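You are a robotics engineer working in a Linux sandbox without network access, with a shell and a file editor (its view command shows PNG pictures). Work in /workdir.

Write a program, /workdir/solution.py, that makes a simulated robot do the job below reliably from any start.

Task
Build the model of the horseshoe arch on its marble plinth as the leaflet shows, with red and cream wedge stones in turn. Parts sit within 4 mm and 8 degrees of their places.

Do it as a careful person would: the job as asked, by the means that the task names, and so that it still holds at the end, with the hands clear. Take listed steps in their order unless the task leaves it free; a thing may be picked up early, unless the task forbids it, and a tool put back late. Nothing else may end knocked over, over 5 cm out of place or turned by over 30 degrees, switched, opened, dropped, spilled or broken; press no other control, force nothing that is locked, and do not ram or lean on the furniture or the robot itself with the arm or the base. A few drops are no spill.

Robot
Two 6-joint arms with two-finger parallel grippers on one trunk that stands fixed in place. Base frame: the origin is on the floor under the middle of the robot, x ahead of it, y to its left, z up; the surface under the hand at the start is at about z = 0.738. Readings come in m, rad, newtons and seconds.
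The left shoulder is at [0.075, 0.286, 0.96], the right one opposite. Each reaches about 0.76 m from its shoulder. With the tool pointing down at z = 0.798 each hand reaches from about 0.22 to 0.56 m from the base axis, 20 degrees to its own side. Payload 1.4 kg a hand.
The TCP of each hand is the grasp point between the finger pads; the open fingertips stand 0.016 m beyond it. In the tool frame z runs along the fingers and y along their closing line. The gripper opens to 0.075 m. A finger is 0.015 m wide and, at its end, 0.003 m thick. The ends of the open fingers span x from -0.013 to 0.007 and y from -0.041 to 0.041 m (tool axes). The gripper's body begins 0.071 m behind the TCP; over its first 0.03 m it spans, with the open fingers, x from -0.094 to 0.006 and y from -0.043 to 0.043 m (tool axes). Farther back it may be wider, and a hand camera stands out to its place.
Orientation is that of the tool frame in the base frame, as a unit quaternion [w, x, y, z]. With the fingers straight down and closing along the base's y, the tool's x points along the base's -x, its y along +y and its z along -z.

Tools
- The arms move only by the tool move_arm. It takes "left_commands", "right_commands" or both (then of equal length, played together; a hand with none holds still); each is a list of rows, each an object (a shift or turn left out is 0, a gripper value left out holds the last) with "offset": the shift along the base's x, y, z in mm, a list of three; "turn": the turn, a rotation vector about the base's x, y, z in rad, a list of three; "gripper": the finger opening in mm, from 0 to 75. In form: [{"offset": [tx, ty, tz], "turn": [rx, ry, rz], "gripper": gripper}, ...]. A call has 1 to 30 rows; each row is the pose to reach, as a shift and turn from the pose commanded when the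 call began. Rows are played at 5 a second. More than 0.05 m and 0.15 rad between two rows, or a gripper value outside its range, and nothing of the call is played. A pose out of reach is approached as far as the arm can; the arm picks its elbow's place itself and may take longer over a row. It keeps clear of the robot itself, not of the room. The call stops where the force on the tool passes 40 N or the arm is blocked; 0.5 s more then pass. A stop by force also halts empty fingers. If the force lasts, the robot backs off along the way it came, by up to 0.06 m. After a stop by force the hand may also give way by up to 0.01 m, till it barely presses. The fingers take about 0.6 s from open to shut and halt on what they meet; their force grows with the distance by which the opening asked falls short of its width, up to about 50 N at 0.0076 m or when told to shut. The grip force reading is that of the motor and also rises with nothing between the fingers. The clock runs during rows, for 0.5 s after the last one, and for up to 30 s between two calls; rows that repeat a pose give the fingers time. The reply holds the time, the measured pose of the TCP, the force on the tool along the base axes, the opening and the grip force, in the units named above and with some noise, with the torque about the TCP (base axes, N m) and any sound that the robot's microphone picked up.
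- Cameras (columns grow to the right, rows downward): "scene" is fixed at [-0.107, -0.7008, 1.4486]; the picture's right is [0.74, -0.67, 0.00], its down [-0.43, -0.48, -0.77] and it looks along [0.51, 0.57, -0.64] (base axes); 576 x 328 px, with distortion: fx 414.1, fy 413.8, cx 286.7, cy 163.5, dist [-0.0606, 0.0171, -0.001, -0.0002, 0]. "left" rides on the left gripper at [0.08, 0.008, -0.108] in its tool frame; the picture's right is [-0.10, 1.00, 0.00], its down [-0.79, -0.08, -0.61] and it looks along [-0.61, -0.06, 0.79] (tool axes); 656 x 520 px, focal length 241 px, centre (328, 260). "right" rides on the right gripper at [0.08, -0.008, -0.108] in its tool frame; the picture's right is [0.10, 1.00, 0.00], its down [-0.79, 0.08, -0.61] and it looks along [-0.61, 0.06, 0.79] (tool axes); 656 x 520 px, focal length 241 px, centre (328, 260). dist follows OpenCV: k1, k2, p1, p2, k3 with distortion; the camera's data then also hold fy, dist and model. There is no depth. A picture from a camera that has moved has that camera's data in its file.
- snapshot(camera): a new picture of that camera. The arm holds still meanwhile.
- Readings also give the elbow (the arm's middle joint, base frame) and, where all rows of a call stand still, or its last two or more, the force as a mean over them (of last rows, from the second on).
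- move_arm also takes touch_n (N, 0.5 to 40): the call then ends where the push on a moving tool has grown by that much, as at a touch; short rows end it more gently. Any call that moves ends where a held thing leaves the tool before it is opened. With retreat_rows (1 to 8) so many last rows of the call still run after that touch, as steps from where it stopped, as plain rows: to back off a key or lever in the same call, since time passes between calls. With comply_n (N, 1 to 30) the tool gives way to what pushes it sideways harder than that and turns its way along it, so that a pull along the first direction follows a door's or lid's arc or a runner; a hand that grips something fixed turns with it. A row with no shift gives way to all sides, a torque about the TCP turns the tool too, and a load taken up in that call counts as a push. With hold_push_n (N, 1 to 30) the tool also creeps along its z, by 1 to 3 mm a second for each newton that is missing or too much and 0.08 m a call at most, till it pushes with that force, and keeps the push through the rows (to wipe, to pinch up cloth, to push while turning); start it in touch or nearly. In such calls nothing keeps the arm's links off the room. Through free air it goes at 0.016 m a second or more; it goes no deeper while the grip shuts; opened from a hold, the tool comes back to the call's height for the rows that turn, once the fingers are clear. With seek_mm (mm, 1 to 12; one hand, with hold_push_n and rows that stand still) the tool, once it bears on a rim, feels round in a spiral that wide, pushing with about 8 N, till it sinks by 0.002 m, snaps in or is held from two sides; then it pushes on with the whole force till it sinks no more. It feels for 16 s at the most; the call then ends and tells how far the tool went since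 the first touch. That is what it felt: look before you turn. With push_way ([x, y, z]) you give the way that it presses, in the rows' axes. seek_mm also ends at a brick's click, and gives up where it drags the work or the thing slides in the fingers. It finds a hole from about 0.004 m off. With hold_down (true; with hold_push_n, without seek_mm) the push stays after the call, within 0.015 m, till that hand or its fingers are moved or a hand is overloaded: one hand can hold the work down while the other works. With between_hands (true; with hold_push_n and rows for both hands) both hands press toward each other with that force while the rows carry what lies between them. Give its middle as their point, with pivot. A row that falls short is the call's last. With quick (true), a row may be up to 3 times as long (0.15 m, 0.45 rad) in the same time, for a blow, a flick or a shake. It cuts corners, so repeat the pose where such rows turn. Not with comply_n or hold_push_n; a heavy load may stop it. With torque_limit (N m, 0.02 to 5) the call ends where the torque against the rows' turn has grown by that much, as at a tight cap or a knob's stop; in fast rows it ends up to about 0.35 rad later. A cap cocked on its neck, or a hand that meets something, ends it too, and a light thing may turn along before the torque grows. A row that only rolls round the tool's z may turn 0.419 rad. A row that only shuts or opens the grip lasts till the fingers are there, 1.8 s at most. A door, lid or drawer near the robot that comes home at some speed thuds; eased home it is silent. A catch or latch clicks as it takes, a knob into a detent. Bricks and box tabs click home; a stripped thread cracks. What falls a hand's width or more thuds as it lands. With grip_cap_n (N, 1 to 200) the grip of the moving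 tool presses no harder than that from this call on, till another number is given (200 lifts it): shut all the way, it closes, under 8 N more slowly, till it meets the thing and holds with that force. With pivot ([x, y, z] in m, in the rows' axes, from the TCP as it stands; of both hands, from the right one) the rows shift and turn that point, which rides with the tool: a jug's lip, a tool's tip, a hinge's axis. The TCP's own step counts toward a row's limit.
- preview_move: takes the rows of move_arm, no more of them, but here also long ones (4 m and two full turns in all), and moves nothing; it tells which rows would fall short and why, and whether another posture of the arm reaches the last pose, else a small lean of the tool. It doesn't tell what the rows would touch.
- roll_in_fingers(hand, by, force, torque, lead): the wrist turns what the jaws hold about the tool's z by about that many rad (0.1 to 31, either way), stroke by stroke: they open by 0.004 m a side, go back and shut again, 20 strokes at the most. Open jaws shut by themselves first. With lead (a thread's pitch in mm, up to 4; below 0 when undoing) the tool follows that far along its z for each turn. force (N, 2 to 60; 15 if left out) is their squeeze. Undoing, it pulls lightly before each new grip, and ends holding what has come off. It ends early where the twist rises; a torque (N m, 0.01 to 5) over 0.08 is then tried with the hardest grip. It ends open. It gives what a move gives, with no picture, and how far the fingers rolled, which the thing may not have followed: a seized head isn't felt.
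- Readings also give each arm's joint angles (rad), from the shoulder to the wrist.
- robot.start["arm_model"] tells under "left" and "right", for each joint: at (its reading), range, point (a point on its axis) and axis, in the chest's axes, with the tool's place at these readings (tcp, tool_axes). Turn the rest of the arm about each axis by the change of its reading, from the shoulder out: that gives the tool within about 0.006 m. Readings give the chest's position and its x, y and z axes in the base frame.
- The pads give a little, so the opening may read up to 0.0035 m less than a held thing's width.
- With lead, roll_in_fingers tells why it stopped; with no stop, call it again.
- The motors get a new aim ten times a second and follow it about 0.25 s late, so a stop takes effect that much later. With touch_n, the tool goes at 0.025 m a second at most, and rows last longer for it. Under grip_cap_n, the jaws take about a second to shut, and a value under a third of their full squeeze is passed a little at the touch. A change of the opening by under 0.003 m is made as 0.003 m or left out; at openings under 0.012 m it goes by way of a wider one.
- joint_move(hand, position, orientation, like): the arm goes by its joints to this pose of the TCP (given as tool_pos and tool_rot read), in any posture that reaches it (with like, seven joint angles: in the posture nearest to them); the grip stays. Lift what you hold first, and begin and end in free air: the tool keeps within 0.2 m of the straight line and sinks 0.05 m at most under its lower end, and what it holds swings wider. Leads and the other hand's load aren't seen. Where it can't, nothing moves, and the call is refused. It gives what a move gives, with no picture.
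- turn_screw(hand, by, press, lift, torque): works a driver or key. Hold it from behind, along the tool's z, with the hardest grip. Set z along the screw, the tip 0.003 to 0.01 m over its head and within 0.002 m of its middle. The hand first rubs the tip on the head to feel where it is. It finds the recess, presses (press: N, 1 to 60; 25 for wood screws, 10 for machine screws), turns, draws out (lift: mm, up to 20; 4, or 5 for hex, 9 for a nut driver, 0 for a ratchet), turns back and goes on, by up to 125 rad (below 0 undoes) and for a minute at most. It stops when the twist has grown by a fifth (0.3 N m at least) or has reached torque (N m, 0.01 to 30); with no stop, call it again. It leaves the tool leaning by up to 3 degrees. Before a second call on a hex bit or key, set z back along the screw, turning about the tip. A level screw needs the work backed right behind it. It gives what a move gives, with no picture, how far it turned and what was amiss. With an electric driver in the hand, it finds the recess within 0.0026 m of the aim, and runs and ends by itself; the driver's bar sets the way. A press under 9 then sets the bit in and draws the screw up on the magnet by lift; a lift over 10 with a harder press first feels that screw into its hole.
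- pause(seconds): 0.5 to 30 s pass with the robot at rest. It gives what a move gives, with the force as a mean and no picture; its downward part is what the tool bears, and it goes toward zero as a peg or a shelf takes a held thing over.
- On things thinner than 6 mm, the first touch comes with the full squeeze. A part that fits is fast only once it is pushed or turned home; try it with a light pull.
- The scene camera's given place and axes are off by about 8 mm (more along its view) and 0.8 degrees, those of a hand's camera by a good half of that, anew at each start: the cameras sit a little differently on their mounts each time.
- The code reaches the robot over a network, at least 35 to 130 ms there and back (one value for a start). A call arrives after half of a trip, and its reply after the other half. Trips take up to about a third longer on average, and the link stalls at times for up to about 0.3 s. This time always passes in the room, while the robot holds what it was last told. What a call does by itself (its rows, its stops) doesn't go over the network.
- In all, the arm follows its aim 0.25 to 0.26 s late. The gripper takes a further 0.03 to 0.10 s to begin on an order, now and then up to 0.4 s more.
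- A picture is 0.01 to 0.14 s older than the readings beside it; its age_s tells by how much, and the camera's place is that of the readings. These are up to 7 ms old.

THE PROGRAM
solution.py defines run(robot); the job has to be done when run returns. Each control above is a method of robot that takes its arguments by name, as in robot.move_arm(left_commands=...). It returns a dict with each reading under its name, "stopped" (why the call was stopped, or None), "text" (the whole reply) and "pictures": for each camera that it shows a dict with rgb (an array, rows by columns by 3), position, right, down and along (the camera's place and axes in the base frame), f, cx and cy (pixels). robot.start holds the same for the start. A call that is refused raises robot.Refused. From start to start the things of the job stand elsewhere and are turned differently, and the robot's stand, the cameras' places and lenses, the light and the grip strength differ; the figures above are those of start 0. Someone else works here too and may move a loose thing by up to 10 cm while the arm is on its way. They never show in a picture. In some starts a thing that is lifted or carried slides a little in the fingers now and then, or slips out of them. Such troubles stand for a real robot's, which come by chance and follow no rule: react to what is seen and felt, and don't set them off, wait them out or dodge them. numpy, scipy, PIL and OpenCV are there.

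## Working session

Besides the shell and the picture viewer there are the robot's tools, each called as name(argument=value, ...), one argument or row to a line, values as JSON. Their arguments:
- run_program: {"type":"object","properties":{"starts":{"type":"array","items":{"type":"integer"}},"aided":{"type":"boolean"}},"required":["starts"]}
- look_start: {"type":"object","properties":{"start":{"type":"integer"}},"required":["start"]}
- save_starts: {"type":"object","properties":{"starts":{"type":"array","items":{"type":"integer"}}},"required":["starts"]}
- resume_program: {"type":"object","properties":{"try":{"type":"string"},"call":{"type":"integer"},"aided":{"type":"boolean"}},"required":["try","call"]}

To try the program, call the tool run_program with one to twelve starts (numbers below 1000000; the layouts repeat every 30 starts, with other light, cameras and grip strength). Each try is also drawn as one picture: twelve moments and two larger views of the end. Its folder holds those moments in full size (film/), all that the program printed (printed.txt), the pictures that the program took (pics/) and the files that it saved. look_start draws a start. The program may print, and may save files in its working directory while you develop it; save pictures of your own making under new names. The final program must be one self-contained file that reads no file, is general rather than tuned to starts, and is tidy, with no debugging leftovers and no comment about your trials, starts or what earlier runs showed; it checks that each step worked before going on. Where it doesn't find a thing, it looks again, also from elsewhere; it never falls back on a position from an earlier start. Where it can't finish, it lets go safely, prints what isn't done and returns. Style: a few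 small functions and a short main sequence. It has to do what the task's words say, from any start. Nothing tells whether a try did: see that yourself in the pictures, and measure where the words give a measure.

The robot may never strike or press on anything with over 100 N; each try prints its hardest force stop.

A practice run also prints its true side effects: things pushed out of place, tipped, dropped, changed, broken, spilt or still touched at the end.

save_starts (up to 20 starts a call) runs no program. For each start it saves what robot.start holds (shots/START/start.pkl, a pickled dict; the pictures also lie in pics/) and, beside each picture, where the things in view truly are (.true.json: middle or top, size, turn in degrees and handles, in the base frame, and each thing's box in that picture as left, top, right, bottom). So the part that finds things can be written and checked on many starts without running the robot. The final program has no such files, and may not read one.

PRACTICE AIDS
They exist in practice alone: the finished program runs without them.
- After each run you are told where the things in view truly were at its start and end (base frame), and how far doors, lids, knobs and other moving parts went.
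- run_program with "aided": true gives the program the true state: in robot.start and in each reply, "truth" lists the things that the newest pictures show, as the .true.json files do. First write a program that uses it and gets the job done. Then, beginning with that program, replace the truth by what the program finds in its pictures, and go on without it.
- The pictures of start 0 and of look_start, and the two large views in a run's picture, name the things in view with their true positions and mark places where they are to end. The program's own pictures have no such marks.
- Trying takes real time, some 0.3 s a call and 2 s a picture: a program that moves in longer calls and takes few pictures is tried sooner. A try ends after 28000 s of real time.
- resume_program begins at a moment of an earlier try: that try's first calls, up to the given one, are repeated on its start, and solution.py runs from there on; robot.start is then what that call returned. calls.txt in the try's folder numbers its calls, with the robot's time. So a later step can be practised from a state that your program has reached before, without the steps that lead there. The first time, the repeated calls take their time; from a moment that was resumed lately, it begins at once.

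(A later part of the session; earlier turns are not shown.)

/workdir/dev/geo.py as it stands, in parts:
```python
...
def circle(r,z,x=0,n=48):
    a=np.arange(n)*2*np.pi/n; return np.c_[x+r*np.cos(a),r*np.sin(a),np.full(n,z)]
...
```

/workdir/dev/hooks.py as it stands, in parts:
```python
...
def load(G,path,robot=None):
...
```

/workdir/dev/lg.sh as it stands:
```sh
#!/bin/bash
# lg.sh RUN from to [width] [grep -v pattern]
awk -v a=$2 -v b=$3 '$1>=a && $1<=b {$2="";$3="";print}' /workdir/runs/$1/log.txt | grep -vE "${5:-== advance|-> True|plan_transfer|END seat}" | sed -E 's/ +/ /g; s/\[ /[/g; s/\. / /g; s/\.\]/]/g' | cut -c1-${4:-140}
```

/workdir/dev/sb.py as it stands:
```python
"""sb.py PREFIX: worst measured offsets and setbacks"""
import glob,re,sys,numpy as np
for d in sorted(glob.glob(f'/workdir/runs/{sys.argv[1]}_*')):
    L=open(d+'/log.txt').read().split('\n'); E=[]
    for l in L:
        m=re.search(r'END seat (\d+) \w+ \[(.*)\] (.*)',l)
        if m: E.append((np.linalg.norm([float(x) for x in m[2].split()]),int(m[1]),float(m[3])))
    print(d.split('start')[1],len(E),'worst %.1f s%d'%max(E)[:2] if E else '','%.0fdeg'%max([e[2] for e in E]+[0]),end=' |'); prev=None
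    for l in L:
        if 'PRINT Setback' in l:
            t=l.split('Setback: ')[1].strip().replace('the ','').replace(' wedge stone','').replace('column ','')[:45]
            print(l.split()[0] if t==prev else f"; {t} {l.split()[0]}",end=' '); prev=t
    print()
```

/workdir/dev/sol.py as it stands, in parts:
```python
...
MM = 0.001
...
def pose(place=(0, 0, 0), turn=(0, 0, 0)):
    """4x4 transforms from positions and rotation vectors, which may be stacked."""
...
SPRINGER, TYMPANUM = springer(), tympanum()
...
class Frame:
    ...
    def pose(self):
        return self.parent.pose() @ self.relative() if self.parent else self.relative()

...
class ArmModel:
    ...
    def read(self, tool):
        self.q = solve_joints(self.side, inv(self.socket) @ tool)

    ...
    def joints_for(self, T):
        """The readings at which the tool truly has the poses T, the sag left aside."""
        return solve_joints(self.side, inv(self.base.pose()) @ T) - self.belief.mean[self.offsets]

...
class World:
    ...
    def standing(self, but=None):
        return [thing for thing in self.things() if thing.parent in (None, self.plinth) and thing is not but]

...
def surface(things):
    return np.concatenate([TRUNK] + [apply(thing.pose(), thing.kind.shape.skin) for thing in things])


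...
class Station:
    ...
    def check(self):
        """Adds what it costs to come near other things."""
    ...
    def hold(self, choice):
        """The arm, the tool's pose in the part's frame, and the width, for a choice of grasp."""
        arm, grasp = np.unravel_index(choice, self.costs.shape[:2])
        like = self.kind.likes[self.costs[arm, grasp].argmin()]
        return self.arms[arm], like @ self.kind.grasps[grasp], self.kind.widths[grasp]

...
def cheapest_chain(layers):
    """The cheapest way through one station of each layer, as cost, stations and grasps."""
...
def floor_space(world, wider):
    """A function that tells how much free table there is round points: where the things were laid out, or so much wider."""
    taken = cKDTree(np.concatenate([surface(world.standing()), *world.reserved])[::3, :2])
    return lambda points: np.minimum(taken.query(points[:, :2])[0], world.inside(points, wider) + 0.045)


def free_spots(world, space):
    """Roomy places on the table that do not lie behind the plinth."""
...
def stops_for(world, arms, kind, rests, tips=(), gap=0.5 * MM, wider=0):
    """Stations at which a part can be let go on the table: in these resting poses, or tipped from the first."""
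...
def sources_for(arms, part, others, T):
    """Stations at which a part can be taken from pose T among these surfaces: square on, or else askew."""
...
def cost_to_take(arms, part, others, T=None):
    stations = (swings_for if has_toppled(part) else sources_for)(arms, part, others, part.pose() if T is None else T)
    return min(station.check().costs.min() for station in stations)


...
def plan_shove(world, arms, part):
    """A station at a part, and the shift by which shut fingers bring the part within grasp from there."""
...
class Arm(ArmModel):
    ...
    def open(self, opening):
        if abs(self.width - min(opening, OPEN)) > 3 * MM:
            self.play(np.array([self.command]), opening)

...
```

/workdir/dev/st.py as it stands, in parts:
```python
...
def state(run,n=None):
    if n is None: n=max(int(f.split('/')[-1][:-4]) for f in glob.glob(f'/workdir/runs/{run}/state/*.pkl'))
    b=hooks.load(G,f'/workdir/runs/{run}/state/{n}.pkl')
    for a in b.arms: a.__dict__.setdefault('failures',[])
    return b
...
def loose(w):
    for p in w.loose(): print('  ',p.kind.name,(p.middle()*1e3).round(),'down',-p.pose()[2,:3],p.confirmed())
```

run_program(
  starts=[336,337,338,339,340,341,342,343,344,345,346,347],
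)

```text
start 336: the program ran to its end; ended at 1185 s after 551 calls; force stops 0; side effects: none; picture: runs/080_start336/film.png
truly, at the start (base frame, m): marble plinth middle [0.479, -0.019, 0.821], turned -100.0 degrees; column foot middle [0.447, 0.36, 0.749], turned 95.0 degrees; column shaft middle [0.499, 0.237, 0.776], turned -129.0 degrees; column capital middle [0.599, 0.031, 0.753], turned 4.0 degrees; springer block middle [0.75, 0.371, 0.759], turned 1.0 degrees; column foot middle [0.51, -0.349, 0.749], turned -5.0 degrees; column shaft middle [0.679, -0.267, 0.776], turned 134.0 degrees; column capital middle [0.613, -0.176, 0.753], turned -88.0 degrees; springer block middle [0.469, -0.533, 0.759], turned 105.0 degrees; tympanum panel middle [0.543, 0.389, 0.785], turned -128.0 degrees; red wedge stone middle [0.37, 0.238, 0.753], turned -129.0 degrees; cream wedge stone middle [0.452, -0.204, 0.753], turned -98.0 degrees; red wedge stone middle [0.643, 0.166, 0.753], turned -89.0 degrees; cream wedge stone middle [0.33, -0.268, 0.753], turned -106.0 degrees; red wedge stone middle [0.35, -0.041, 0.753], turned -81.0 degrees; cream wedge stone middle [0.423, 0.175, 0.753], turned -93.0 degrees
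truly, at the end (base frame, m): marble plinth middle [0.479, -0.019, 0.821], turned -100.0 degrees; column shaft middle [0.491, 0.052, 0.814], turned -144.0 degrees; column capital middle [0.491, 0.052, 0.861], turned 23.0 degrees; springer block middle [0.49, 0.048, 0.891], turned 81.0 degrees; column foot middle [0.467, -0.09, 0.771], turned 14.0 degrees; column shaft middle [0.467, -0.09, 0.814], turned 170.0 degrees; column capital middle [0.467, -0.091, 0.861], turned -76.0 degrees; springer block middle [0.468, -0.086, 0.891], turned -99.0 degrees; tympanum panel middle [0.479, -0.019, 0.925], turned 81.0 degrees; red wedge stone middle [0.492, 0.054, 0.921], turned -99.0 degrees; cream wedge stone middle [0.468, -0.083, 0.945], turned -100.0 degrees; red wedge stone middle [0.479, -0.019, 0.982], turned -99.0 degrees; cream wedge stone middle [0.483, 0.006, 0.977], turned 81.0 degrees; red wedge stone middle [0.471, -0.067, 0.965], turned -99.0 degrees; cream wedge stone middle [0.475, -0.045, 0.978], turned 80.0 degrees; red wedge stone middle [0.486, 0.028, 0.965], turned 81.0 degrees
0 setbacks; calls 551 pics 196 cpu 159 MB 273 real 1383; The arch is built.

start 337: the program ran to its end; ended at 1229 s after 594 calls; force stops 0; side effects: none; picture: runs/080_start337/film.png
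truly, at the start (base frame, m): marble plinth middle [0.474, 0.026, 0.821], turned -96.0 degrees; column foot middle [0.446, 0.279, 0.749], turned -150.0 degrees; column shaft middle [0.532, 0.213, 0.776], turned -132.0 degrees; column capital middle [0.424, 0.381, 0.754], turned 118.0 degrees; springer block middle [0.65, 0.408, 0.759], turned 107.0 degrees; column foot middle [0.424, -0.337, 0.749], turned -118.0 degrees; column shaft middle [0.532, -0.158, 0.776], turned 53.0 degrees; column capital middle [0.481, -0.222, 0.754], turned -177.0 degrees; springer block middle [0.353, -0.37, 0.759], turned 127.0 degrees; tympanum panel middle [0.319, 0.313, 0.786], turned -80.0 degrees; red wedge stone middle [0.31, 0.158, 0.754], turned -67.0 degrees; cream wedge stone middle [0.415, -0.164, 0.754], turned -99.0 degrees; red wedge stone middle [0.569, 0.28, 0.754], turned -102.0 degrees; cream wedge stone middle [0.405, -0.249, 0.754], turned -123.0 degrees; red wedge stone middle [0.479, -0.156, 0.754], turned -68.0 degrees; cream wedge stone middle [0.396, 0.198, 0.754], turned -82.0 degrees
truly, at the end (base frame, m): marble plinth middle [0.474, 0.026, 0.821], turned -96.0 degrees; column foot middle [0.481, 0.098, 0.771], turned -21.0 degrees; column shaft middle [0.481, 0.098, 0.814], turned -137.0 degrees; column capital middle [0.481, 0.098, 0.861], turned 111.0 degrees; springer block middle [0.481, 0.094, 0.891], turned 85.0 degrees; column foot middle [0.466, -0.045, 0.771], turned 129.0 degrees; column shaft middle [0.466, -0.046, 0.814], turned 70.0 degrees; column capital middle [0.465, -0.045, 0.861], turned -149.0 degrees; springer block middle [0.466, -0.041, 0.891], turned -96.0 degrees; tympanum panel middle [0.474, 0.026, 0.926], turned -96.0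 degrees; red wedge stone middle [0.482, 0.098, 0.922], turned -96.0 degrees; cream wedge stone middle [0.471, 0.0, 0.978], turned 84.0 degrees; red wedge stone middle [0.468, -0.022, 0.965], turned 84.0 degrees; cream wedge stone middle [0.467, -0.039, 0.946], turned -96.0 degrees; red wedge stone middle [0.479, 0.073, 0.966], turned 84.0 degrees; cream wedge stone middle [0.481, 0.089, 0.946], turned -96.0 degrees
3 setbacks; calls 594 pics 211 cpu 205 MB 285 real 1454; The arch is built.

start 338: the program ran to its end; ended at 1301 s after 577 calls; force stops 0; side effects: none; picture: runs/080_start338/film.png
truly, at the start (base frame, m): marble plinth middle [0.498, -0.05, 0.823], turned -104.0 degrees; column foot middle [0.547, 0.173, 0.751], turned 56.0 degrees; column shaft middle [0.434, 0.362, 0.778], turned -95.0 degrees; column capital middle [0.586, 0.268, 0.755], turned 89.0 degrees; springer block middle [0.51, 0.381, 0.761], turned 8.0 degrees; column foot middle [0.606, -0.15, 0.751], turned -178.0 degrees; column shaft middle [0.625, -0.238, 0.778], turned 34.0 degrees; column capital middle [0.362, -0.198, 0.755], turned 8.0 degrees; springer block middle [0.459, -0.415, 0.761], turned -165.0 degrees; tympanum panel middle [0.351, 0.39, 0.788], turned 67.0 degrees; red wedge stone middle [0.447, 0.246, 0.756], turned -86.0 degrees; cream wedge stone middle [0.467, -0.272, 0.756], turned -118.0 degrees; red wedge stone middle [0.517, 0.256, 0.756], turned -83.0 degrees; cream wedge stone middle [0.366, -0.292, 0.756], turned -116.0 degrees; red wedge stone middle [0.387, -0.065, 0.756], turned -78.0 degrees; cream wedge stone middle [0.427, 0.168, 0.756], turned -102.0 degrees
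truly, at the end (base frame, m): marble plinth middle [0.498, -0.05, 0.823], turned -104.0 degrees; column foot middle [0.516, 0.021, 0.773], turned 107.0 degrees; column shaft middle [0.516, 0.021, 0.816], turned -104.0 degrees; column capital middle [0.516, 0.02, 0.863], turned 58.0 degrees; springer block middle [0.515, 0.016, 0.893], turned 75.0 degrees; column foot middle [0.48, -0.119, 0.773], turned -162.0 degrees; column shaft middle [0.48, -0.119, 0.816], turned 64.0 degrees; column capital middle [0.48, -0.12, 0.863], turned 8.0 degrees; springer block middle [0.481, -0.115, 0.893], turned -104.0 degrees; tympanum panel middle [0.498, -0.05, 0.928], turned -104.0 degrees; red wedge stone middle [0.517, 0.023, 0.924], turned -104.0 degrees; cream wedge stone middle [0.504, -0.025, 0.98], turned 76.0 degrees; red wedge stone middle [0.487, -0.096, 0.967], turned 76.0 degrees; cream wedge stone middle [0.482, -0.112, 0.948], turned -104.0 degrees; red wedge stone middle [0.498, -0.05, 0.985], turned 76.0 degrees; cream wedge stone middle [0.492, -0.075, 0.98], turned -104.0 degrees
4 setbacks; calls 577 pics 204 cpu 219 MB 279 real 1526; The arch is built.

start 339: the program ran to its end; ended at 1322 s after 560 calls; force stops 0; side effects: none; picture: runs/080_start339/film.png
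truly, at the start (base frame, m): marble plinth middle [0.461, 0.027, 0.823], turned -94.0 degrees; column foot middle [0.489, 0.413, 0.751], turned -171.0 degrees; column shaft middle [0.408, 0.278, 0.778], turned 12.0 degrees; column capital middle [0.479, 0.278, 0.756], turned -117.0 degrees; springer block middle [0.331, 0.131, 0.761], turned 172.0 degrees; column foot middle [0.333, -0.327, 0.751], turned -49.0 degrees; column shaft middle [0.465, -0.412, 0.778], turned 92.0 degrees; column capital middle [0.341, -0.246, 0.756], turned 106.0 degrees; springer block middle [0.444, -0.318, 0.761], turned 146.0 degrees; tympanum panel middle [0.244, 0.443, 0.788], turned -82.0 degrees; red wedge stone middle [0.251, 0.19, 0.756], turned -93.0 degrees; cream wedge stone middle [0.33, -0.025, 0.756], turned -56.0 degrees; red wedge stone middle [0.423, 0.35, 0.756], turned -102.0 degrees; cream wedge stone middle [0.381, -0.156, 0.756], turned -89.0 degrees; red wedge stone middle [0.262, 0.007, 0.756], turned -76.0 degrees; cream wedge stone middle [0.316, 0.228, 0.756], turned -58.0 degrees
truly, at the end (base frame, m): marble plinth middle [0.461, 0.027, 0.823], turned -94.0 degrees; column foot middle [0.466, 0.098, 0.773], turned 143.0 degrees; column shaft middle [0.466, 0.099, 0.816], turned 4.0 degrees; column capital middle [0.465, 0.099, 0.863], turned -136.0 degrees; springer block middle [0.465, 0.095, 0.893], turned 86.0 degrees; column foot middle [0.456, -0.045, 0.773], turned 156.0 degrees; column shaft middle [0.456, -0.046, 0.816], turned 137.0 degrees; column capital middle [0.456, -0.046, 0.863], turned 54.0 degrees; springer block middle [0.456, -0.041, 0.893], turned -93.0 degrees; tympanum panel middle [0.46, 0.026, 0.928], turned 86.0 degrees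; red wedge stone middle [0.456, -0.021, 0.968], turned 86.0 degrees; cream wedge stone middle [0.456, -0.038, 0.948], turned -94.0 degrees; red wedge stone middle [0.464, 0.101, 0.924], turned -94.0 degrees; cream wedge stone middle [0.462, 0.052, 0.98], turned 86.0 degrees; red wedge stone middle [0.463, 0.074, 0.967], turned -94.0 degrees; cream wedge stone middle [0.464, 0.091, 0.948], turned -94.0 degrees
4 setbacks; calls 560 pics 194 cpu 307 MB 267 real 1570; The arch is built.

start 340: the program ran to its end; ended at 466 s after 203 calls; force stops 0; side effects: none; picture: runs/080_start340/film.png
truly, at the start (base frame, m): marble plinth middle [0.582, -0.011, 0.829], turned -98.0 degrees; column foot middle [0.799, 0.282, 0.757], turned 72.0 degrees; column shaft middle [0.662, -0.114, 0.784], turned 74.0 degrees; column capital middle [0.537, 0.365, 0.762], turned 36.0 degrees; springer block middle [0.507, 0.259, 0.767], turned 68.0 degrees; column foot middle [0.568, -0.291, 0.757], turned -102.0 degrees; column shaft middle [0.533, -0.422, 0.784], turned -4.0 degrees; column capital middle [0.388, -0.274, 0.762], turned 53.0 degrees; springer block middle [0.635, -0.378, 0.767], turned -116.0 degrees; tympanum panel middle [0.676, 0.337, 0.794], turned -109.0 degrees; red wedge stone middle [0.485, 0.102, 0.762], turned -86.0 degrees; cream wedge stone middle [0.496, -0.258, 0.762], turned -127.0 degrees; red wedge stone middle [0.62, 0.201, 0.762], turned -128.0 degrees; cream wedge stone middle [0.507, -0.361, 0.762], turned -117.0 degrees; red wedge stone middle [0.538, -0.185, 0.762], turned -90.0 degrees; cream wedge stone middle [0.486, 0.189, 0.762], turned -96.0 degrees
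truly, at the end (base frame, m): marble plinth middle [0.483, 0.002, 0.829], turned -97.0 degrees; column foot middle [0.799, 0.282, 0.757], turned 72.0 degrees; column shaft middle [0.662, -0.114, 0.784], turned 74.0 degrees; column capital middle [0.537, 0.365, 0.762], turned 36.0 degrees; springer block middle [0.507, 0.259, 0.767], turned 68.0 degrees; column foot middle [0.476, -0.07, 0.779], turned -75.0 degrees; column shaft middle [0.533, -0.422, 0.784], turned -4.0 degrees; column capital middle [0.388, -0.274, 0.762], turned 53.0 degrees; springer block middle [0.635, -0.378, 0.767], turned -116.0 degrees; tympanum panel middle [0.676, 0.337, 0.794], turned -109.0 degrees; red wedge stone middle [0.581, 0.295, 0.762], turned -2.0 degrees; cream wedge stone middle [0.496, -0.258, 0.762], turned -127.0 degrees; red wedge stone middle [0.62, 0.201, 0.762], turned -128.0 degrees; cream wedge stone middle [0.507, -0.361, 0.762], turned -117.0 degrees; red wedge stone middle [0.538, -0.185, 0.762], turned -90.0 degrees; cream wedge stone middle [0.486, 0.189, 0.762], turned -96.0 degrees
1 setbacks; calls 203 pics 51 cpu 67 MB 438 real 485; Not in place: column foot, column shaft, column shaft, column capital, column capital, springer block, springer block, tympanum panel, red wedge stone, red wedge stone, cream wedge stone, cream wedge stone, red wedge stone, red wedge stone, cream wedge stone, cream wedge stone, red wedge stone

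start 341: the program ran to its end; ended at 1159 s after 564 calls; force stops 0; side effects: none; picture: runs/080_start341/film.png
truly, at the start (base frame, m): marble plinth middle [0.435, 0.118, 0.811], turned 121.0 degrees; column foot middle [0.302, 0.39, 0.739], turned -161.0 degrees; column shaft middle [0.611, 0.546, 0.766], turned -15.0 degrees; column capital middle [0.482, 0.517, 0.743], turned 73.0 degrees; springer block middle [0.641, 0.352, 0.749], turned 157.0 degrees; column foot middle [0.501, -0.285, 0.739], turned -147.0 degrees; column shaft middle [0.279, 0.253, 0.766], turned -22.0 degrees; column capital middle [0.239, -0.151, 0.743], turned 90.0 degrees; springer block middle [0.322, -0.308, 0.749], turned 41.0 degrees; tympanum panel middle [0.328, 0.538, 0.776], turned -123.0 degrees; red wedge stone middle [0.39, 0.379, 0.744], turned -74.0 degrees; cream wedge stone middle [0.313, -0.089, 0.744], turned -76.0 degrees; red wedge stone middle [0.527, 0.399, 0.744], turned -101.0 degrees; cream wedge stone middle [0.383, -0.171, 0.744], turned -71.0 degrees; red wedge stone middle [0.264, 0.098, 0.744], turned -80.0 degrees; cream wedge stone middle [0.449, 0.333, 0.744], turned -82.0 degrees
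truly, at the end (base frame, m): marble plinth middle [0.435, 0.118, 0.811], turned 121.0 degrees; column foot middle [0.398, 0.18, 0.761], turned 126.0 degrees; column shaft middle [0.472, 0.057, 0.804], turned -65.0 degrees; column capital middle [0.397, 0.18, 0.851], turned 31.0 degrees; springer block middle [0.4, 0.176, 0.881], turned 121.0 degrees; column foot middle [0.472, 0.057, 0.761], turned -84.0 degrees; column shaft middle [0.398, 0.18, 0.804], turned 66.0 degrees; column capital middle [0.473, 0.057, 0.851], turned 146.0 degrees; springer block middle [0.47, 0.061, 0.881], turned -58.0 degrees; tympanum panel middle [0.434, 0.118, 0.916], turned 121.0 degrees; red wedge stone middle [0.396, 0.18, 0.912], turned -58.0 degrees; cream wedge stone middle [0.447, 0.096, 0.968], turned -59.0 degrees; red wedge stone middle [0.409, 0.158, 0.955], turned -58.0 degrees; cream wedge stone middle [0.421, 0.139, 0.968], turned 122.0 degrees; red wedge stone middle [0.472, 0.055, 0.912], turned -58.0 degrees; cream wedge stone middle [0.468, 0.063, 0.936], turned 121.0 degrees
1 setbacks; calls 564 pics 199 cpu 178 MB 282 real 1364; The arch is built.

start 342: the program ran to its end; ended at 1057 s after 501 calls; force stops 0; side effects: none; picture: runs/080_start342/film.png
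truly, at the start (base frame, m): marble plinth middle [0.484, 0.04, 0.82], turned -85.0 degrees; column foot middle [0.367, 0.325, 0.748], turned 50.0 degrees; column shaft middle [0.488, 0.259, 0.775], turned -43.0 degrees; column capital middle [0.528, 0.338, 0.752], turned -137.0 degrees; springer block middle [0.654, 0.36, 0.758], turned -40.0 degrees; column foot middle [0.434, -0.343, 0.748], turned -101.0 degrees; column shaft middle [0.596, -0.113, 0.775], turned 47.0 degrees; column capital middle [0.511, -0.171, 0.752], turned 88.0 degrees; springer block middle [0.65, -0.306, 0.758], turned 42.0 degrees; tympanum panel middle [0.448, 0.424, 0.785], turned -97.0 degrees; red wedge stone middle [0.381, 0.226, 0.753], turned -72.0 degrees; cream wedge stone middle [0.432, -0.151, 0.753], turned -91.0 degrees; red wedge stone middle [0.629, 0.241, 0.753], turned -70.0 degrees; cream wedge stone middle [0.418, -0.27, 0.753], turned -67.0 degrees; red wedge stone middle [0.379, -0.071, 0.753], turned -76.0 degrees; cream wedge stone middle [0.439, 0.229, 0.753], turned -91.0 degrees
truly, at the end (base frame, m): marble plinth middle [0.484, 0.04, 0.82], turned -85.0 degrees; column foot middle [0.478, 0.112, 0.77], turned 27.0 degrees; column shaft middle [0.478, 0.111, 0.813], turned -65.0 degrees; column capital middle [0.478, 0.112, 0.86], turned -167.0 degrees; springer block middle [0.489, -0.028, 0.89], turned -86.0 degrees; column foot middle [0.489, -0.032, 0.77], turned -80.0 degrees; column shaft middle [0.489, -0.032, 0.813], turned 55.0 degrees; column capital middle [0.489, -0.032, 0.86], turned 136.0 degrees; springer block middle [0.478, 0.107, 0.89], turned 94.0 degrees; tympanum panel middle [0.483, 0.039, 0.925], turned 95.0 degrees; red wedge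 stone middle [0.478, 0.112, 0.921], turned -86.0 degrees; cream wedge stone middle [0.485, 0.014, 0.977], turned 95.0 degrees; red wedge stone middle [0.483, 0.039, 0.982], turned 95.0 degrees; cream wedge stone middle [0.489, -0.025, 0.945], turned -85.0 degrees; red wedge stone middle [0.489, -0.034, 0.921], turned -85.0 degrees; cream wedge stone middle [0.479, 0.103, 0.945], turned -86.0 degrees
0 setbacks; calls 501 pics 175 cpu 143 MB 281 real 1209; The arch is built.

start 343: the program ran to its end; ended at 1487 s after 664 calls; force stops 0; side effects: none; picture: runs/080_start343/film.png
truly, at the start (base frame, m): marble plinth middle [0.517, -0.072, 0.826], turned -85.0 degrees; column foot middle [0.638, 0.109, 0.754], turned -142.0 degrees; column shaft middle [0.546, 0.121, 0.781], turned 10.0 degrees; column capital middle [0.576, 0.301, 0.758], turned 172.0 degrees; springer block middle [0.65, 0.348, 0.764], turned 144.0 degrees; column foot middle [0.55, -0.258, 0.754], turned 20.0 degrees; column shaft middle [0.417, -0.418, 0.781], turned 126.0 degrees; column capital middle [0.65, -0.249, 0.758], turned 33.0 degrees; springer block middle [0.546, -0.45, 0.764], turned 109.0 degrees; tympanum panel middle [0.368, 0.309, 0.79], turned -146.0 degrees; red wedge stone middle [0.38, 0.123, 0.758], turned -60.0 degrees; cream wedge stone middle [0.499, -0.325, 0.758], turned -103.0 degrees; red wedge stone middle [0.587, 0.215, 0.758], turned -56.0 degrees; cream wedge stone middle [0.472, -0.249, 0.758], turned -59.0 degrees; red wedge stone middle [0.405, -0.156, 0.758], turned -57.0 degrees; cream wedge stone middle [0.491, 0.142, 0.758], turned -78.0 degrees
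truly, at the end (base frame, m): marble plinth middle [0.496, -0.075, 0.826], turned -91.0 degrees; column foot middle [0.497, -0.002, 0.776], turned -174.0 degrees; column shaft middle [0.497, -0.002, 0.819], turned 5.0 degrees; column capital middle [0.497, -0.002, 0.866], turned 119.0 degrees; springer block middle [0.498, -0.007, 0.896], turned 89.0 degrees; column foot middle [0.494, -0.146, 0.776], turned -114.0 degrees; column shaft middle [0.494, -0.147, 0.819], turned 151.0 degrees; column capital middle [0.494, -0.147, 0.866], turned 37.0 degrees; springer block middle [0.494, -0.143, 0.896], turned -91.0 degrees; tympanum panel middle [0.496, -0.074, 0.93], turned -91.0 degrees; red wedge stone middle [0.498, -0.001, 0.926], turned -91.0 degrees; cream wedge stone middle [0.495, -0.138, 0.95], turned -92.0 degrees; red wedge stone middle [0.495, -0.122, 0.969], turned 88.0 degrees; cream wedge stone middle [0.498, -0.01, 0.95], turned 89.0 degrees; red wedge stone middle [0.496, -0.074, 0.987], turned 89.0 degrees; cream wedge stone middle [0.496, -0.049, 0.982], turned 89.0 degrees
2 setbacks; calls 664 pics 227 cpu 209 MB 276 real 1696; The arch is built.

start 344: the program ran to its end; ended at 1557 s after 669 calls; force stops 0; side effects: none; picture: runs/080_start344/film.png
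truly, at the start (base frame, m): marble plinth middle [0.429, -0.009, 0.816], turned -130.0 degrees; column foot middle [0.587, 0.328, 0.744], turned -80.0 degrees; column shaft middle [0.52, 0.235, 0.771], turned -42.0 degrees; column capital middle [0.587, 0.023, 0.748], turned -142.0 degrees; springer block middle [0.69, 0.373, 0.754], turned -39.0 degrees; column foot middle [0.493, -0.109, 0.744], turned 109.0 degrees; column shaft middle [0.357, 0.048, 0.771], turned 73.0 degrees; column capital middle [0.233, -0.269, 0.748], turned 77.0 degrees; springer block middle [0.319, -0.337, 0.754], turned 117.0 degrees; tympanum panel middle [0.679, 0.212, 0.78], turned -20.0 degrees; red wedge stone middle [0.415, 0.233, 0.748], turned -106.0 degrees; cream wedge stone middle [0.216, 0.0, 0.748], turned -124.0 degrees; red wedge stone middle [0.63, 0.11, 0.748], turned -127.0 degrees; cream wedge stone middle [0.27, -0.118, 0.748], turned -111.0 degrees; red wedge stone middle [0.321, 0.0, 0.748], turned -126.0 degrees; cream wedge stone middle [0.456, 0.155, 0.748], turned -132.0 degrees
truly, at the end (base frame, m): marble plinth middle [0.429, -0.009, 0.816], turned -130.0 degrees; column foot middle [0.475, 0.046, 0.766], turned 20.0 degrees; column shaft middle [0.475, 0.046, 0.809], turned -52.0 degrees; column capital middle [0.474, 0.046, 0.856], turned -135.0 degrees; springer block middle [0.472, 0.042, 0.886], turned 49.0 degrees; column foot middle [0.384, -0.065, 0.766], turned -82.0 degrees; column shaft middle [0.383, -0.065, 0.809], turned 69.0 degrees; column capital middle [0.383, -0.065, 0.856], turned -54.0 degrees; springer block middle [0.385, -0.062, 0.886], turned -130.0 degrees; tympanum panel middle [0.428, -0.009, 0.92], turned 50.0 degrees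; red wedge stone middle [0.475, 0.047, 0.916], turned -130.0 degrees; cream wedge stone middle [0.444, 0.01, 0.973], turned 50.0 degrees; red wedge stone middle [0.397, -0.046, 0.96], turned 50.0 degrees; cream wedge stone middle [0.387, -0.058, 0.94], turned -130.0 degrees; red wedge stone middle [0.458, 0.027, 0.96], turned 50.0 degrees; cream wedge stone middle [0.411, -0.029, 0.973], turned -130.0 degrees
4 setbacks; calls 669 pics 232 cpu 259 MB 353 real 1716; The arch is built.

start 345: the program ran to its end; ended at 1230 s after 580 calls; force stops 0; side effects: none; picture: runs/080_start345/film.png
truly, at the start (base frame, m): marble plinth middle [0.458, 0.083, 0.826], turned -92.0 degrees; column foot middle [0.568, 0.014, 0.754], turned 1.0 degrees; column shaft middle [0.444, 0.284, 0.781], turned -168.0 degrees; column capital middle [0.602, 0.363, 0.758], turned 88.0 degrees; springer block middle [0.327, 0.411, 0.764], turned 85.0 degrees; column foot middle [0.345, 0.19, 0.754], turned 59.0 degrees; column shaft middle [0.454, -0.109, 0.781], turned 175.0 degrees; column capital middle [0.338, -0.297, 0.758], turned -51.0 degrees; springer block middle [0.47, -0.312, 0.764], turned 104.0 degrees; tympanum panel middle [0.567, 0.151, 0.791], turned 96.0 degrees; red wedge stone middle [0.335, 0.336, 0.759], turned -101.0 degrees; cream wedge stone middle [0.322, -0.038, 0.759], turned -71.0 degrees; red wedge stone middle [0.499, 0.388, 0.759], turned -62.0 degrees; cream wedge stone middle [0.408, -0.197, 0.759], turned -88.0 degrees; red wedge stone middle [0.302, 0.068, 0.759], turned -108.0 degrees; cream wedge stone middle [0.386, 0.3, 0.759], turned -91.0 degrees
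truly, at the end (base frame, m): marble plinth middle [0.458, 0.083, 0.826], turned -92.0 degrees; column foot middle [0.456, 0.01, 0.776], turned -34.0 degrees; column shaft middle [0.46, 0.155, 0.819], turned 179.0 degrees; column capital middle [0.46, 0.155, 0.866], turned 70.0 degrees; springer block middle [0.46, 0.151, 0.896], turned 89.0 degrees; column foot middle [0.461, 0.155, 0.776], turned 83.0 degrees; column shaft middle [0.456, 0.01, 0.819], turned -164.0 degrees; column capital middle [0.456, 0.011, 0.866], turned 61.0 degrees; springer block middle [0.456, 0.015, 0.896], turned -92.0 degrees; tympanum panel middle [0.458, 0.083, 0.931], turned 88.0 degrees; red wedge stone middle [0.46, 0.156, 0.927], turned -92.0 degrees; cream wedge stone middle [0.459, 0.147, 0.951], turned 88.0 degrees; red wedge stone middle [0.456, 0.035, 0.97], turned 89.0 degrees; cream wedge stone middle [0.458, 0.108, 0.983], turned 88.0 degrees; red wedge stone middle [0.457, 0.008, 0.927], turned -90.0 degrees; cream wedge stone middle [0.456, 0.018, 0.951], turned 89.0 degrees
0 setbacks; calls 580 pics 210 cpu 167 MB 246 real 1490; The arch is built.

start 346: the program ran to its end; ended at 1191 s after 570 calls; force stops 0; side effects: none; picture: runs/080_start346/film.png
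truly, at the start (base frame, m): marble plinth middle [0.49, -0.047, 0.813], turned -89.0 degrees; column foot middle [0.59, 0.289, 0.741], turned -127.0 degrees; column shaft middle [0.641, 0.401, 0.768], turned -39.0 degrees; column capital middle [0.621, 0.026, 0.745], turned -26.0 degrees; springer block middle [0.475, 0.288, 0.751], turned 173.0 degrees; column foot middle [0.613, -0.159, 0.741], turned 127.0 degrees; column shaft middle [0.34, -0.323, 0.768], turned 121.0 degrees; column capital middle [0.411, -0.463, 0.745], turned -99.0 degrees; springer block middle [0.708, -0.326, 0.751], turned -140.0 degrees; tympanum panel middle [0.384, 0.244, 0.778], turned 75.0 degrees; red wedge stone middle [0.364, 0.093, 0.746], turned -64.0 degrees; cream wedge stone middle [0.453, -0.264, 0.746], turned -100.0 degrees; red wedge stone middle [0.619, 0.212, 0.746], turned -61.0 degrees; cream wedge stone middle [0.409, -0.351, 0.746], turned -99.0 degrees; red wedge stone middle [0.377, -0.102, 0.746], turned -83.0 degrees; cream wedge stone middle [0.511, 0.174, 0.746], turned -109.0 degrees
truly, at the end (base frame, m): marble plinth middle [0.49, -0.047, 0.813], turned -89.0 degrees; column foot middle [0.489, 0.025, 0.763], turned -25.0 degrees; column shaft middle [0.489, 0.026, 0.806], turned -76.0 degrees; column capital middle [0.489, 0.025, 0.853], turned -34.0 degrees; springer block middle [0.489, 0.021, 0.883], turned 91.0 degrees; column foot middle [0.492, -0.119, 0.763], turned 134.0 degrees; column shaft middle [0.492, -0.119, 0.806], turned 79.0 degrees; column capital middle [0.491, -0.118, 0.853], turned -56.0 degrees; springer block middle [0.491, -0.115, 0.883], turned -89.0 degrees; tympanum panel middle [0.49, -0.046, 0.918], turned 90.0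 degrees; red wedge stone middle [0.49, 0.028, 0.914], turned -90.0 degrees; cream wedge stone middle [0.489, -0.02, 0.97], turned 90.0 degrees; red wedge stone middle [0.49, -0.046, 0.975], turned 91.0 degrees; cream wedge stone middle [0.49, -0.111, 0.938], turned -90.0 degrees; red wedge stone middle [0.49, -0.12, 0.914], turned -90.0 degrees; cream wedge stone middle [0.49, -0.072, 0.97], turned 90.0 degrees
1 setbacks; calls 570 pics 203 cpu 164 MB 270 real 1386; The arch is built.

start 347: the program ran to its end; ended at 1229 s after 571 calls; force stops 0; side effects: none; picture: runs/080_start347/film.png
truly, at the start (base frame, m): marble plinth middle [0.483, 0.025, 0.823], turned 83.0 degrees; column foot middle [0.579, 0.054, 0.751], turned 171.0 degrees; column shaft middle [0.645, 0.382, 0.778], turned -96.0 degrees; column capital middle [0.537, 0.29, 0.755], turned 6.0 degrees; springer block middle [0.626, 0.461, 0.761], turned -11.0 degrees; column foot middle [0.693, -0.285, 0.751], turned 124.0 degrees; column shaft middle [0.532, -0.15, 0.778], turned -5.0 degrees; column capital middle [0.339, -0.362, 0.755], turned -148.0 degrees; springer block middle [0.446, -0.425, 0.761], turned -23.0 degrees; tympanum panel middle [0.434, 0.475, 0.787], turned -165.0 degrees; red wedge stone middle [0.426, 0.286, 0.756], turned -85.0 degrees; cream wedge stone middle [0.47, -0.181, 0.756], turned -108.0 degrees; red wedge stone middle [0.553, 0.215, 0.756], turned -122.0 degrees; cream wedge stone middle [0.382, -0.279, 0.756], turned -103.0 degrees; red wedge stone middle [0.363, -0.011, 0.756], turned -64.0 degrees; cream wedge stone middle [0.423, 0.21, 0.756], turned -122.0 degrees
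truly, at the end (base frame, m): marble plinth middle [0.483, 0.025, 0.823], turned 83.0 degrees; column foot middle [0.492, 0.096, 0.773], turned 151.0 degrees; column shaft middle [0.491, 0.097, 0.816], turned -133.0 degrees; column capital middle [0.492, 0.097, 0.863], turned -15.0 degrees; springer block middle [0.475, -0.042, 0.893], turned -97.0 degrees; column foot middle [0.474, -0.047, 0.773], turned 164.0 degrees; column shaft middle [0.473, -0.047, 0.816], turned -5.0 degrees; column capital middle [0.474, -0.047, 0.863], turned -53.0 degrees; springer block middle [0.491, 0.092, 0.893], turned 84.0 degrees; tympanum panel middle [0.484, 0.025, 0.927], turned 83.0 degrees; red wedge stone middle [0.492, 0.097, 0.924], turned -97.0 degrees; cream wedge stone middle [0.486, 0.05, 0.98], turned 83.0 degrees; red wedge stone middle [0.484, 0.025, 0.984], turned 84.0 degrees; cream wedge stone middle [0.476, -0.039, 0.947], turned -97.0 degrees; red wedge stone middle [0.477, -0.023, 0.967], turned -97.0 degrees; cream wedge stone middle [0.481, -0.001, 0.98], turned 83.0 degrees
0 setbacks; calls 571 pics 207 cpu 174 MB 268 real 1408; The arch is built.
```

```bash
cd /workdir/dev; export OMP_NUM_THREADS=1; python sb.py 080 | cut -c1-260; ./lg.sh 080_start340 150 9999 150 "== advance|-> True|END seat| pic[0-9]" | tail -32; cat t34.py
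```

```text
336 18 worst 1.5 s9 1deg |
337 18 worst 1.9 s16 2deg |; springer block slipped out of fingers 232 264 ; springer block slid in fingers 280 
338 18 worst 2.3 s10 2deg |; foot does not show where it was 27 ; cream slipped out of fingers 366 ; tympanum panel seems to have moved 453 ; there is no free way for arm 501 
339 18 worst 1.7 s10 2deg |; foot slipped out of fingers 43 ; red slipped out of fingers 324 344 ; red does not show where it was 355 
340 1 worst 0.1 s0 0deg |
341 18 worst 1.6 s10 1deg |; springer block is not where it was 197 
342 18 worst 1.6 s14 1deg |
343 18 worst 1.3 s3 1deg |; model does not show where it was 307 ; tympanum panel did not go in 323 
344 18 worst 2.0 s12 1deg |; a pose was out of reach 19 ; red does not show where it was 25 ; red is not where it was 37 ; springer block is not where it was 210 
345 18 worst 1.4 s10 2deg |
346 18 worst 2.0 s9 1deg |; red slipped out of fingers 435 
347 18 worst 1.1 s10 1deg |
173 inspect []
173 arch
173 plan_transfer [left right] [foot[572 -287] foot[792 291]] [seat0 seat1]
173 -> [[St(foot [572 -287 738]) St(foot [475 -67 760])] [422]]
173 pick St(foot [572 -287 738]) 422 right tilt 12 grip [0 0 9.8] w38 cost 2.1 q [9 60 67 52 101 -105]
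181 plan_transfer [left right] [foot[570 -289]] [seat0 seat1]
181 -> [[St(foot [570 -289 773]) St(foot [475 -67 760])] [601]]
181 place St(foot [475 -67 760]) 601 right tilt 12 grip [-0.5 -0.8 10.4] w38 cost 4.2 q [38 50 81 48 101 -102]
187 advance_to right [0 0 130] [0 0 1000] 0.0035
189 advance_to right [0 0 20] [0 0 1000] 0.004
202 inspect []
202 arch
202 plan_transfer [left right] [foot[792 291]] [seat1]
202 -> [[] []]
202 free foot[792 291]
202 make_room foot[792 291]
202 blockers [left right] foot[792 291]
202 -> [tympanum[667 344]]
202 set_aside tympanum[667 344] 3
202 plan_transfer [left right] [tympanum[667 344]] []
202 -> [[] []]
202 make_room tympanum[667 344] 2
202 blockers [left right] tympanum[667 344]
202 -> []
202 -> False
202 -> False
202 -> False
202 shove foot[792 291]
202 -> False
202 -> False
203 PRINT The plinth stays 10 cm from where it stood; pushing it back would loosen the arch.
203 PRINT Not in place: column foot, column shaft, column shaft, column capital, column capital, springer block, springer block, tympanum panel, red w
from st import *
for a in sys.argv[1:]:
    run,n,kind,x,y=a.split(':'); b=state(run,int(n)); w=b.world; kind=G[kind]; at=np.array([float(x),float(y),0])*MM
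    part=next((p for p in w.loose(kind) if norm((p.middle()-at)[:2])<.02),None)
    if not part: part=Thing(w.belief,kind,pose(at)@kind.rests[0],0); w.parts.append(part)
    t=time.time(); st,sh=plan_shove(w,b.arms,part)
    if st: arm,g,_=st.hold(c:=st.costs.min(2).argmin())
    print(a,st and (arm.hand,st.kind.name[:8],'%.1f'%st.costs.min(),'blunt',st.kind.costs[c%len(st.kind.costs)],sh*1e3,(st.pose[:3,3]-part.middle())*1e3,'pitch %.0f'%np.degrees(np.arcsin(-g[2,2])),np.degrees(arm.joints_for(st.pose@g))),'%.0fs'%(time.time()-t))
```

```bash
cd /workdir/dev; export OMP_NUM_THREADS=1; ./lg.sh 080_start340 150 173 150 "== advance|-> True|END seat| pic[0-9]" | grep -A22 fetch_shut | cut -c1-80; cat > t44.py <<'E'
from st import *
b=state('080_start340',202); w=b.world
loose(w)
t=w.loose(TYMPANUM)[0]
print(np.degrees(np.arctan2(t.pose()[1,0],t.pose()[0,0])), (w.leaflet.pose()[:3,3]*1e3), np.degrees(np.arctan2(w.leaflet.pose()[1,0],w.leaflet.pose()[0,0])))
for name,o in (('trunk',surface([])),('bare',surface([w.plinth,w.leaflet])),('all',surface(w.standing(t)))):
    print(name,cost_to_take(b.arms,t,o))
    for s in sources_for(b.arms,t,o,t.pose()):
        s.check()
        if np.isfinite(s.costs.min()):
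            arm,g,_=s.hold(s.costs.min(2).argmin()); T=s.pose@g
            print('  ',s.wide,'%.1f'%s.costs.min(),np.isfinite(s.costs).sum(),'tilt %.0f'%np.degrees(np.arccos(-T[2,2])),np.degrees(arm.joints_for(T)))
print(plan_shove(w,b.arms,t))
print(np.array(free_spots(w,floor_space(w,0)))*1e3)
E
python t44.py
```

```text
173 fetch_shut_in
173 free foot[792 291]
173 make_room foot[792 291]
173 blockers [left right] foot[792 291]
173 -> [tympanum[667 344]]
173 set_aside tympanum[667 344] 3
173 plan_transfer [left right] [tympanum[667 344]] []
173 -> [[] []]
173 make_room tympanum[667 344] 2
173 blockers [left right] tympanum[667 344]
173 -> []
173 -> False
173 -> False
173 -> False
173 shove foot[792 291]
173 -> False
173 -> False
173 inspect []
173 arch
173 plan_transfer [left right] [foot[572 -287] foot[792 291]] [seat0 seat1]
173 -> [[St(foot [572 -287 738]) St(foot [475 -67 760])] [422]]
173 pick St(foot [572 -287 738]) 422 right tilt 12 grip [0 0 9.8] w38 cost 2.1 q
   tympanum panel [667. 344. 782.] down [-0. -0. -1.] True
   springer block [500. 263. 756.] down [-0. -0. -1.] True
   cream wedge stone [ 573. -372.  751.] down [ 1.  -0.  -0.2] True
   column capital [ 391. -274.  750.] down [-0. -0. -1.] True
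   cream wedge stone [480. 192. 751.] down [ 1.  -0.  -0.2] True
   column capital [528. 369. 750.] down [-0. -0. -1.] True
   cream wedge stone [ 499. -255.  751.] down [ 1.  -0.  -0.2] True
   red wedge stone [573. 300. 751.] down [ 1.  -0.  -0.2] True
   red wedge stone [614. 206. 751.] down [ 1.  -0.  -0.2] True
   red wedge stone [ 454. -323.  751.] down [ 1.  -0.  -0.2] True
   cream wedge stone [ 513. -359.  751.] down [ 1.  -0.  -0.2] True
   column foot [792. 291. 746.] down [-0. -0. -1.] True
   springer block [ 641. -373.  756.] down [-0. -0. -1.] True
   column shaft [ 662. -108.  773.] down [-0. -0. -1.] True
   red wedge stone [ 649. -255.  751.] down [ 1.  -0.  -0.2] True
   red wedge stone [ 540. -182.  751.] down [ 1.  -0.  -0.2] True
   column shaft [ 539. -419.  773.] down [-0. -0. -1.] True
72.48680636598847 [822.3 -50.2 738.1] 4.199519739335571
trunk 4.2551165
   True 8.2 3 tilt 42 [  1.7  58.3  59.   24.7 114.7  32.6]
   True 6.4 6 tilt 48 [  4.1  58.3  61.4  21.6 124.4  40. ]
   True 5.3 16 tilt 54 [  6.4  62.1  59.5  21.4 134.7  48. ]
   True 4.3 23 tilt 66 [  9.9  66.9  56.4  19.8 150.5  54.1]
bare 4.2551165
   True 8.2 3 tilt 42 [  1.7  58.3  59.   24.7 114.7  32.6]
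   True 6.4 6 tilt 48 [  4.1  58.3  61.4  21.6 124.4  40. ]
   True 5.3 16 tilt 54 [  6.4  62.1  59.5  21.4 134.7  48. ]
   True 4.3 23 tilt 66 [  9.9  66.9  56.4  19.8 150.5  54.1]
all 4.9750023
   True 8.2 3 tilt 42 [  1.7  58.3  59.   24.7 114.7  32.6]
   True 6.4 6 tilt 48 [  4.1  58.3  61.4  21.6 124.4  40. ]
   True 5.3 12 tilt 54 [  6.4  62.1  59.5  21.4 134.7  48. ]
   True 5.0 17 tilt 60 [  8.6  67.3  48.5  32.1 145.   57.7]
(<sol.Station object at 0x7f21fbccc230>, array([-0., -0.,  0.]))
[[ 429.9 -191.1    0. ]
 [ 573.9 -287.1    0. ]]
```

```bash
cd /workdir/dev; export OMP_NUM_THREADS=1; cat > t45.py <<'E'
from st import *
b=state('080_start340',202); w=b.world
t=w.loose(TYMPANUM)[0]
print(np.array(free_spots(w,floor_space(w,0.08)))[:,:2].T*1e3)
src=sources_for(b.arms,t,surface(w.standing(t)),t.pose())
for wider in (0.08,0.12):
    stops=stops_for(w,b.arms,TYMPANUM,TYMPANUM.rests[:1],(),0.5*MM,wider)
    print(len(stops),[(tuple((s.pose[:2,3]*1e3).round()),int(np.degrees(np.arctan2(s.pose[1,0],s.pose[0,0]))),round(float(s.check().costs[0].min()),1)) for s in stops if s.pose[1,3]>0 and s.pose[1,0]>=0][:12],cheapest_chain([src,stops])[0])
E
python t45.py | sed 's/np.float64//g'; ls ../shots | head -3; ls ../shots/0/pics ../runs/080_start340/pics | head -12
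cat > t46.py <<'E'
"""top views of the table plane from the scene camera, with the things' true places"""
import pickle,glob,json,cv2,numpy as np
ims=[]
for n in range(30):
    s=pickle.load(open(f'/workdir/shots/{n}/start.pkl','rb')); p=s['pictures']['scene']
    tr=json.load(open(glob.glob(f'/workdir/shots/{n}/pics/*scene*.true.json')[0]))
    tr=tr if isinstance(tr,list) else tr.get('things',tr)
    P=np.array([t['middle'] for t in tr if 'middle' in t]); z=P[:,2].min()-0.008
    xs=np.arange(1.1,0.05,-0.006); ys=np.arange(0.9,-0.9,-0.006)
    g=np.stack(np.meshgrid(xs,ys,[z],indexing='ij'),-1).reshape(-1,3)
    R=np.array([p['right'],p['down'],p['along']]); l=(g-p['position'])@R.T
    uv=cv2.projectPoints(l,np.zeros(3),np.zeros(3),np.array([[p['f'],0,p['cx']],[0,p.get('fy',p['f']),p['cy']],[0,0,1.]]),np.array(p['dist'],float))[0].reshape(len(xs),len(ys),2).astype('f')
    im=cv2.remap(np.ascontiguousarray(np.uint8(p['rgb'])[...,::-1]),uv[...,0],uv[...,1],1)
    for x,y,_ in P: cv2.circle(im,(int((0.9-y)/.006),int((1.1-x)/.006)),2,(0,255,0),-1)
    cv2.putText(im,str(n),(3,14),0,.5,(255,255,0)); ims.append(im)
cv2.imwrite('/workdir/tmp/m.png',np.vstack([np.hstack(ims[i:i+5]) for i in range(0,30,5)]))
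E
python t46.py
```

```text
[[ 429.9  597.9  597.9  573.9  657.9  453.9]
 [-191.1  420.9 -467.1 -287.1 -455.1 -395.1]]
4 [] inf
35 [(((598.0), (445.0)), 0, 1.8), (((598.0), (445.0)), 29, 1.8), (((598.0), (445.0)), 59, 1.8), (((598.0), (445.0)), 89, inf), (((598.0), (445.0)), 119, inf), (((598.0), (445.0)), 150, 1.8), (((598.0), (445.0)), 180, 1.8), (((694.0), (457.0)), 0, 2.1), (((694.0), (457.0)), 150, 2.4), (((694.0), (457.0)), 180, 2.1)] 7.172330260276794
0
1
10
../runs/080_start340/pics:
000_left.json
000_left.png
000_right.json
000_right.png
000_scene.json
000_scene.png
003_left.json
003_left.png
007_left.json
007_left.png
009_left.jsonTraceback (most recent call last):
  File "/workdir/dev/t46.py", line 8, in <module>
    P=np.array([t['middle'] for t in tr if 'middle' in t]); z=P[:,2].min()-0.008
                                                              ~^^^^^
IndexError: too many indices for array: array is 1-dimensional, but 2 were indexed
```

View /workdir/tmp/m.png

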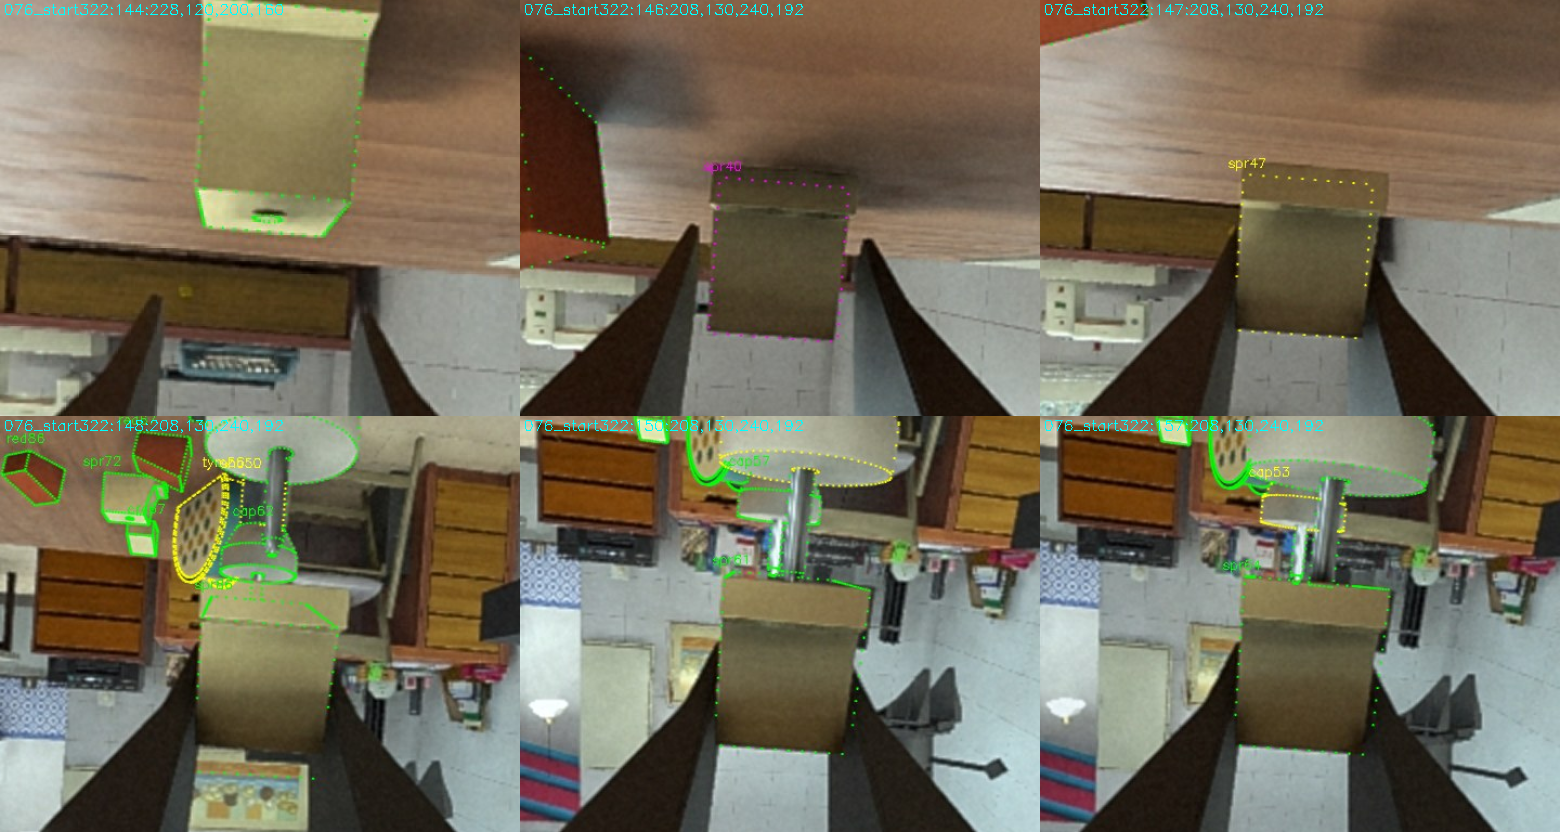

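```bash
cd /workdir/dev; export OMP_NUM_THREADS=1; head -c 400 $(ls ../shots/0/pics/*scene*.true.json); echo; python - <<'E'
import re
s=open('t46.py').read()
s=s.replace("P=np.array([t['middle'] for t in tr if 'middle' in t])","P=np.array([next(v for v in t.values() if isinstance(v,list) and len(v)==3) for t in tr])")
open('t46.py','w').write(s)
E
python t46.py
```

```text
{"time_s": 0.0, "things": [{"name": "marble plinth", "centre": [0.475, -0.041, 0.818], "size": [0.26, 0.1, 0.16], "yaw": 88.0, "tilt": 0, "foot_top_z": [0.738, 0.898], "box": [247, 102, 336, 186]}, {"name": "column foot", "centre": [0.228, 0.153, 0.746], "size": [0.039, 0.039, 0.016], "yaw": -4.0, "tilt": 0, "foot_top_z": [0.738, 0.754], "box": [168, 151, 182, 163]}, {"name": "column shaft", "cent
```

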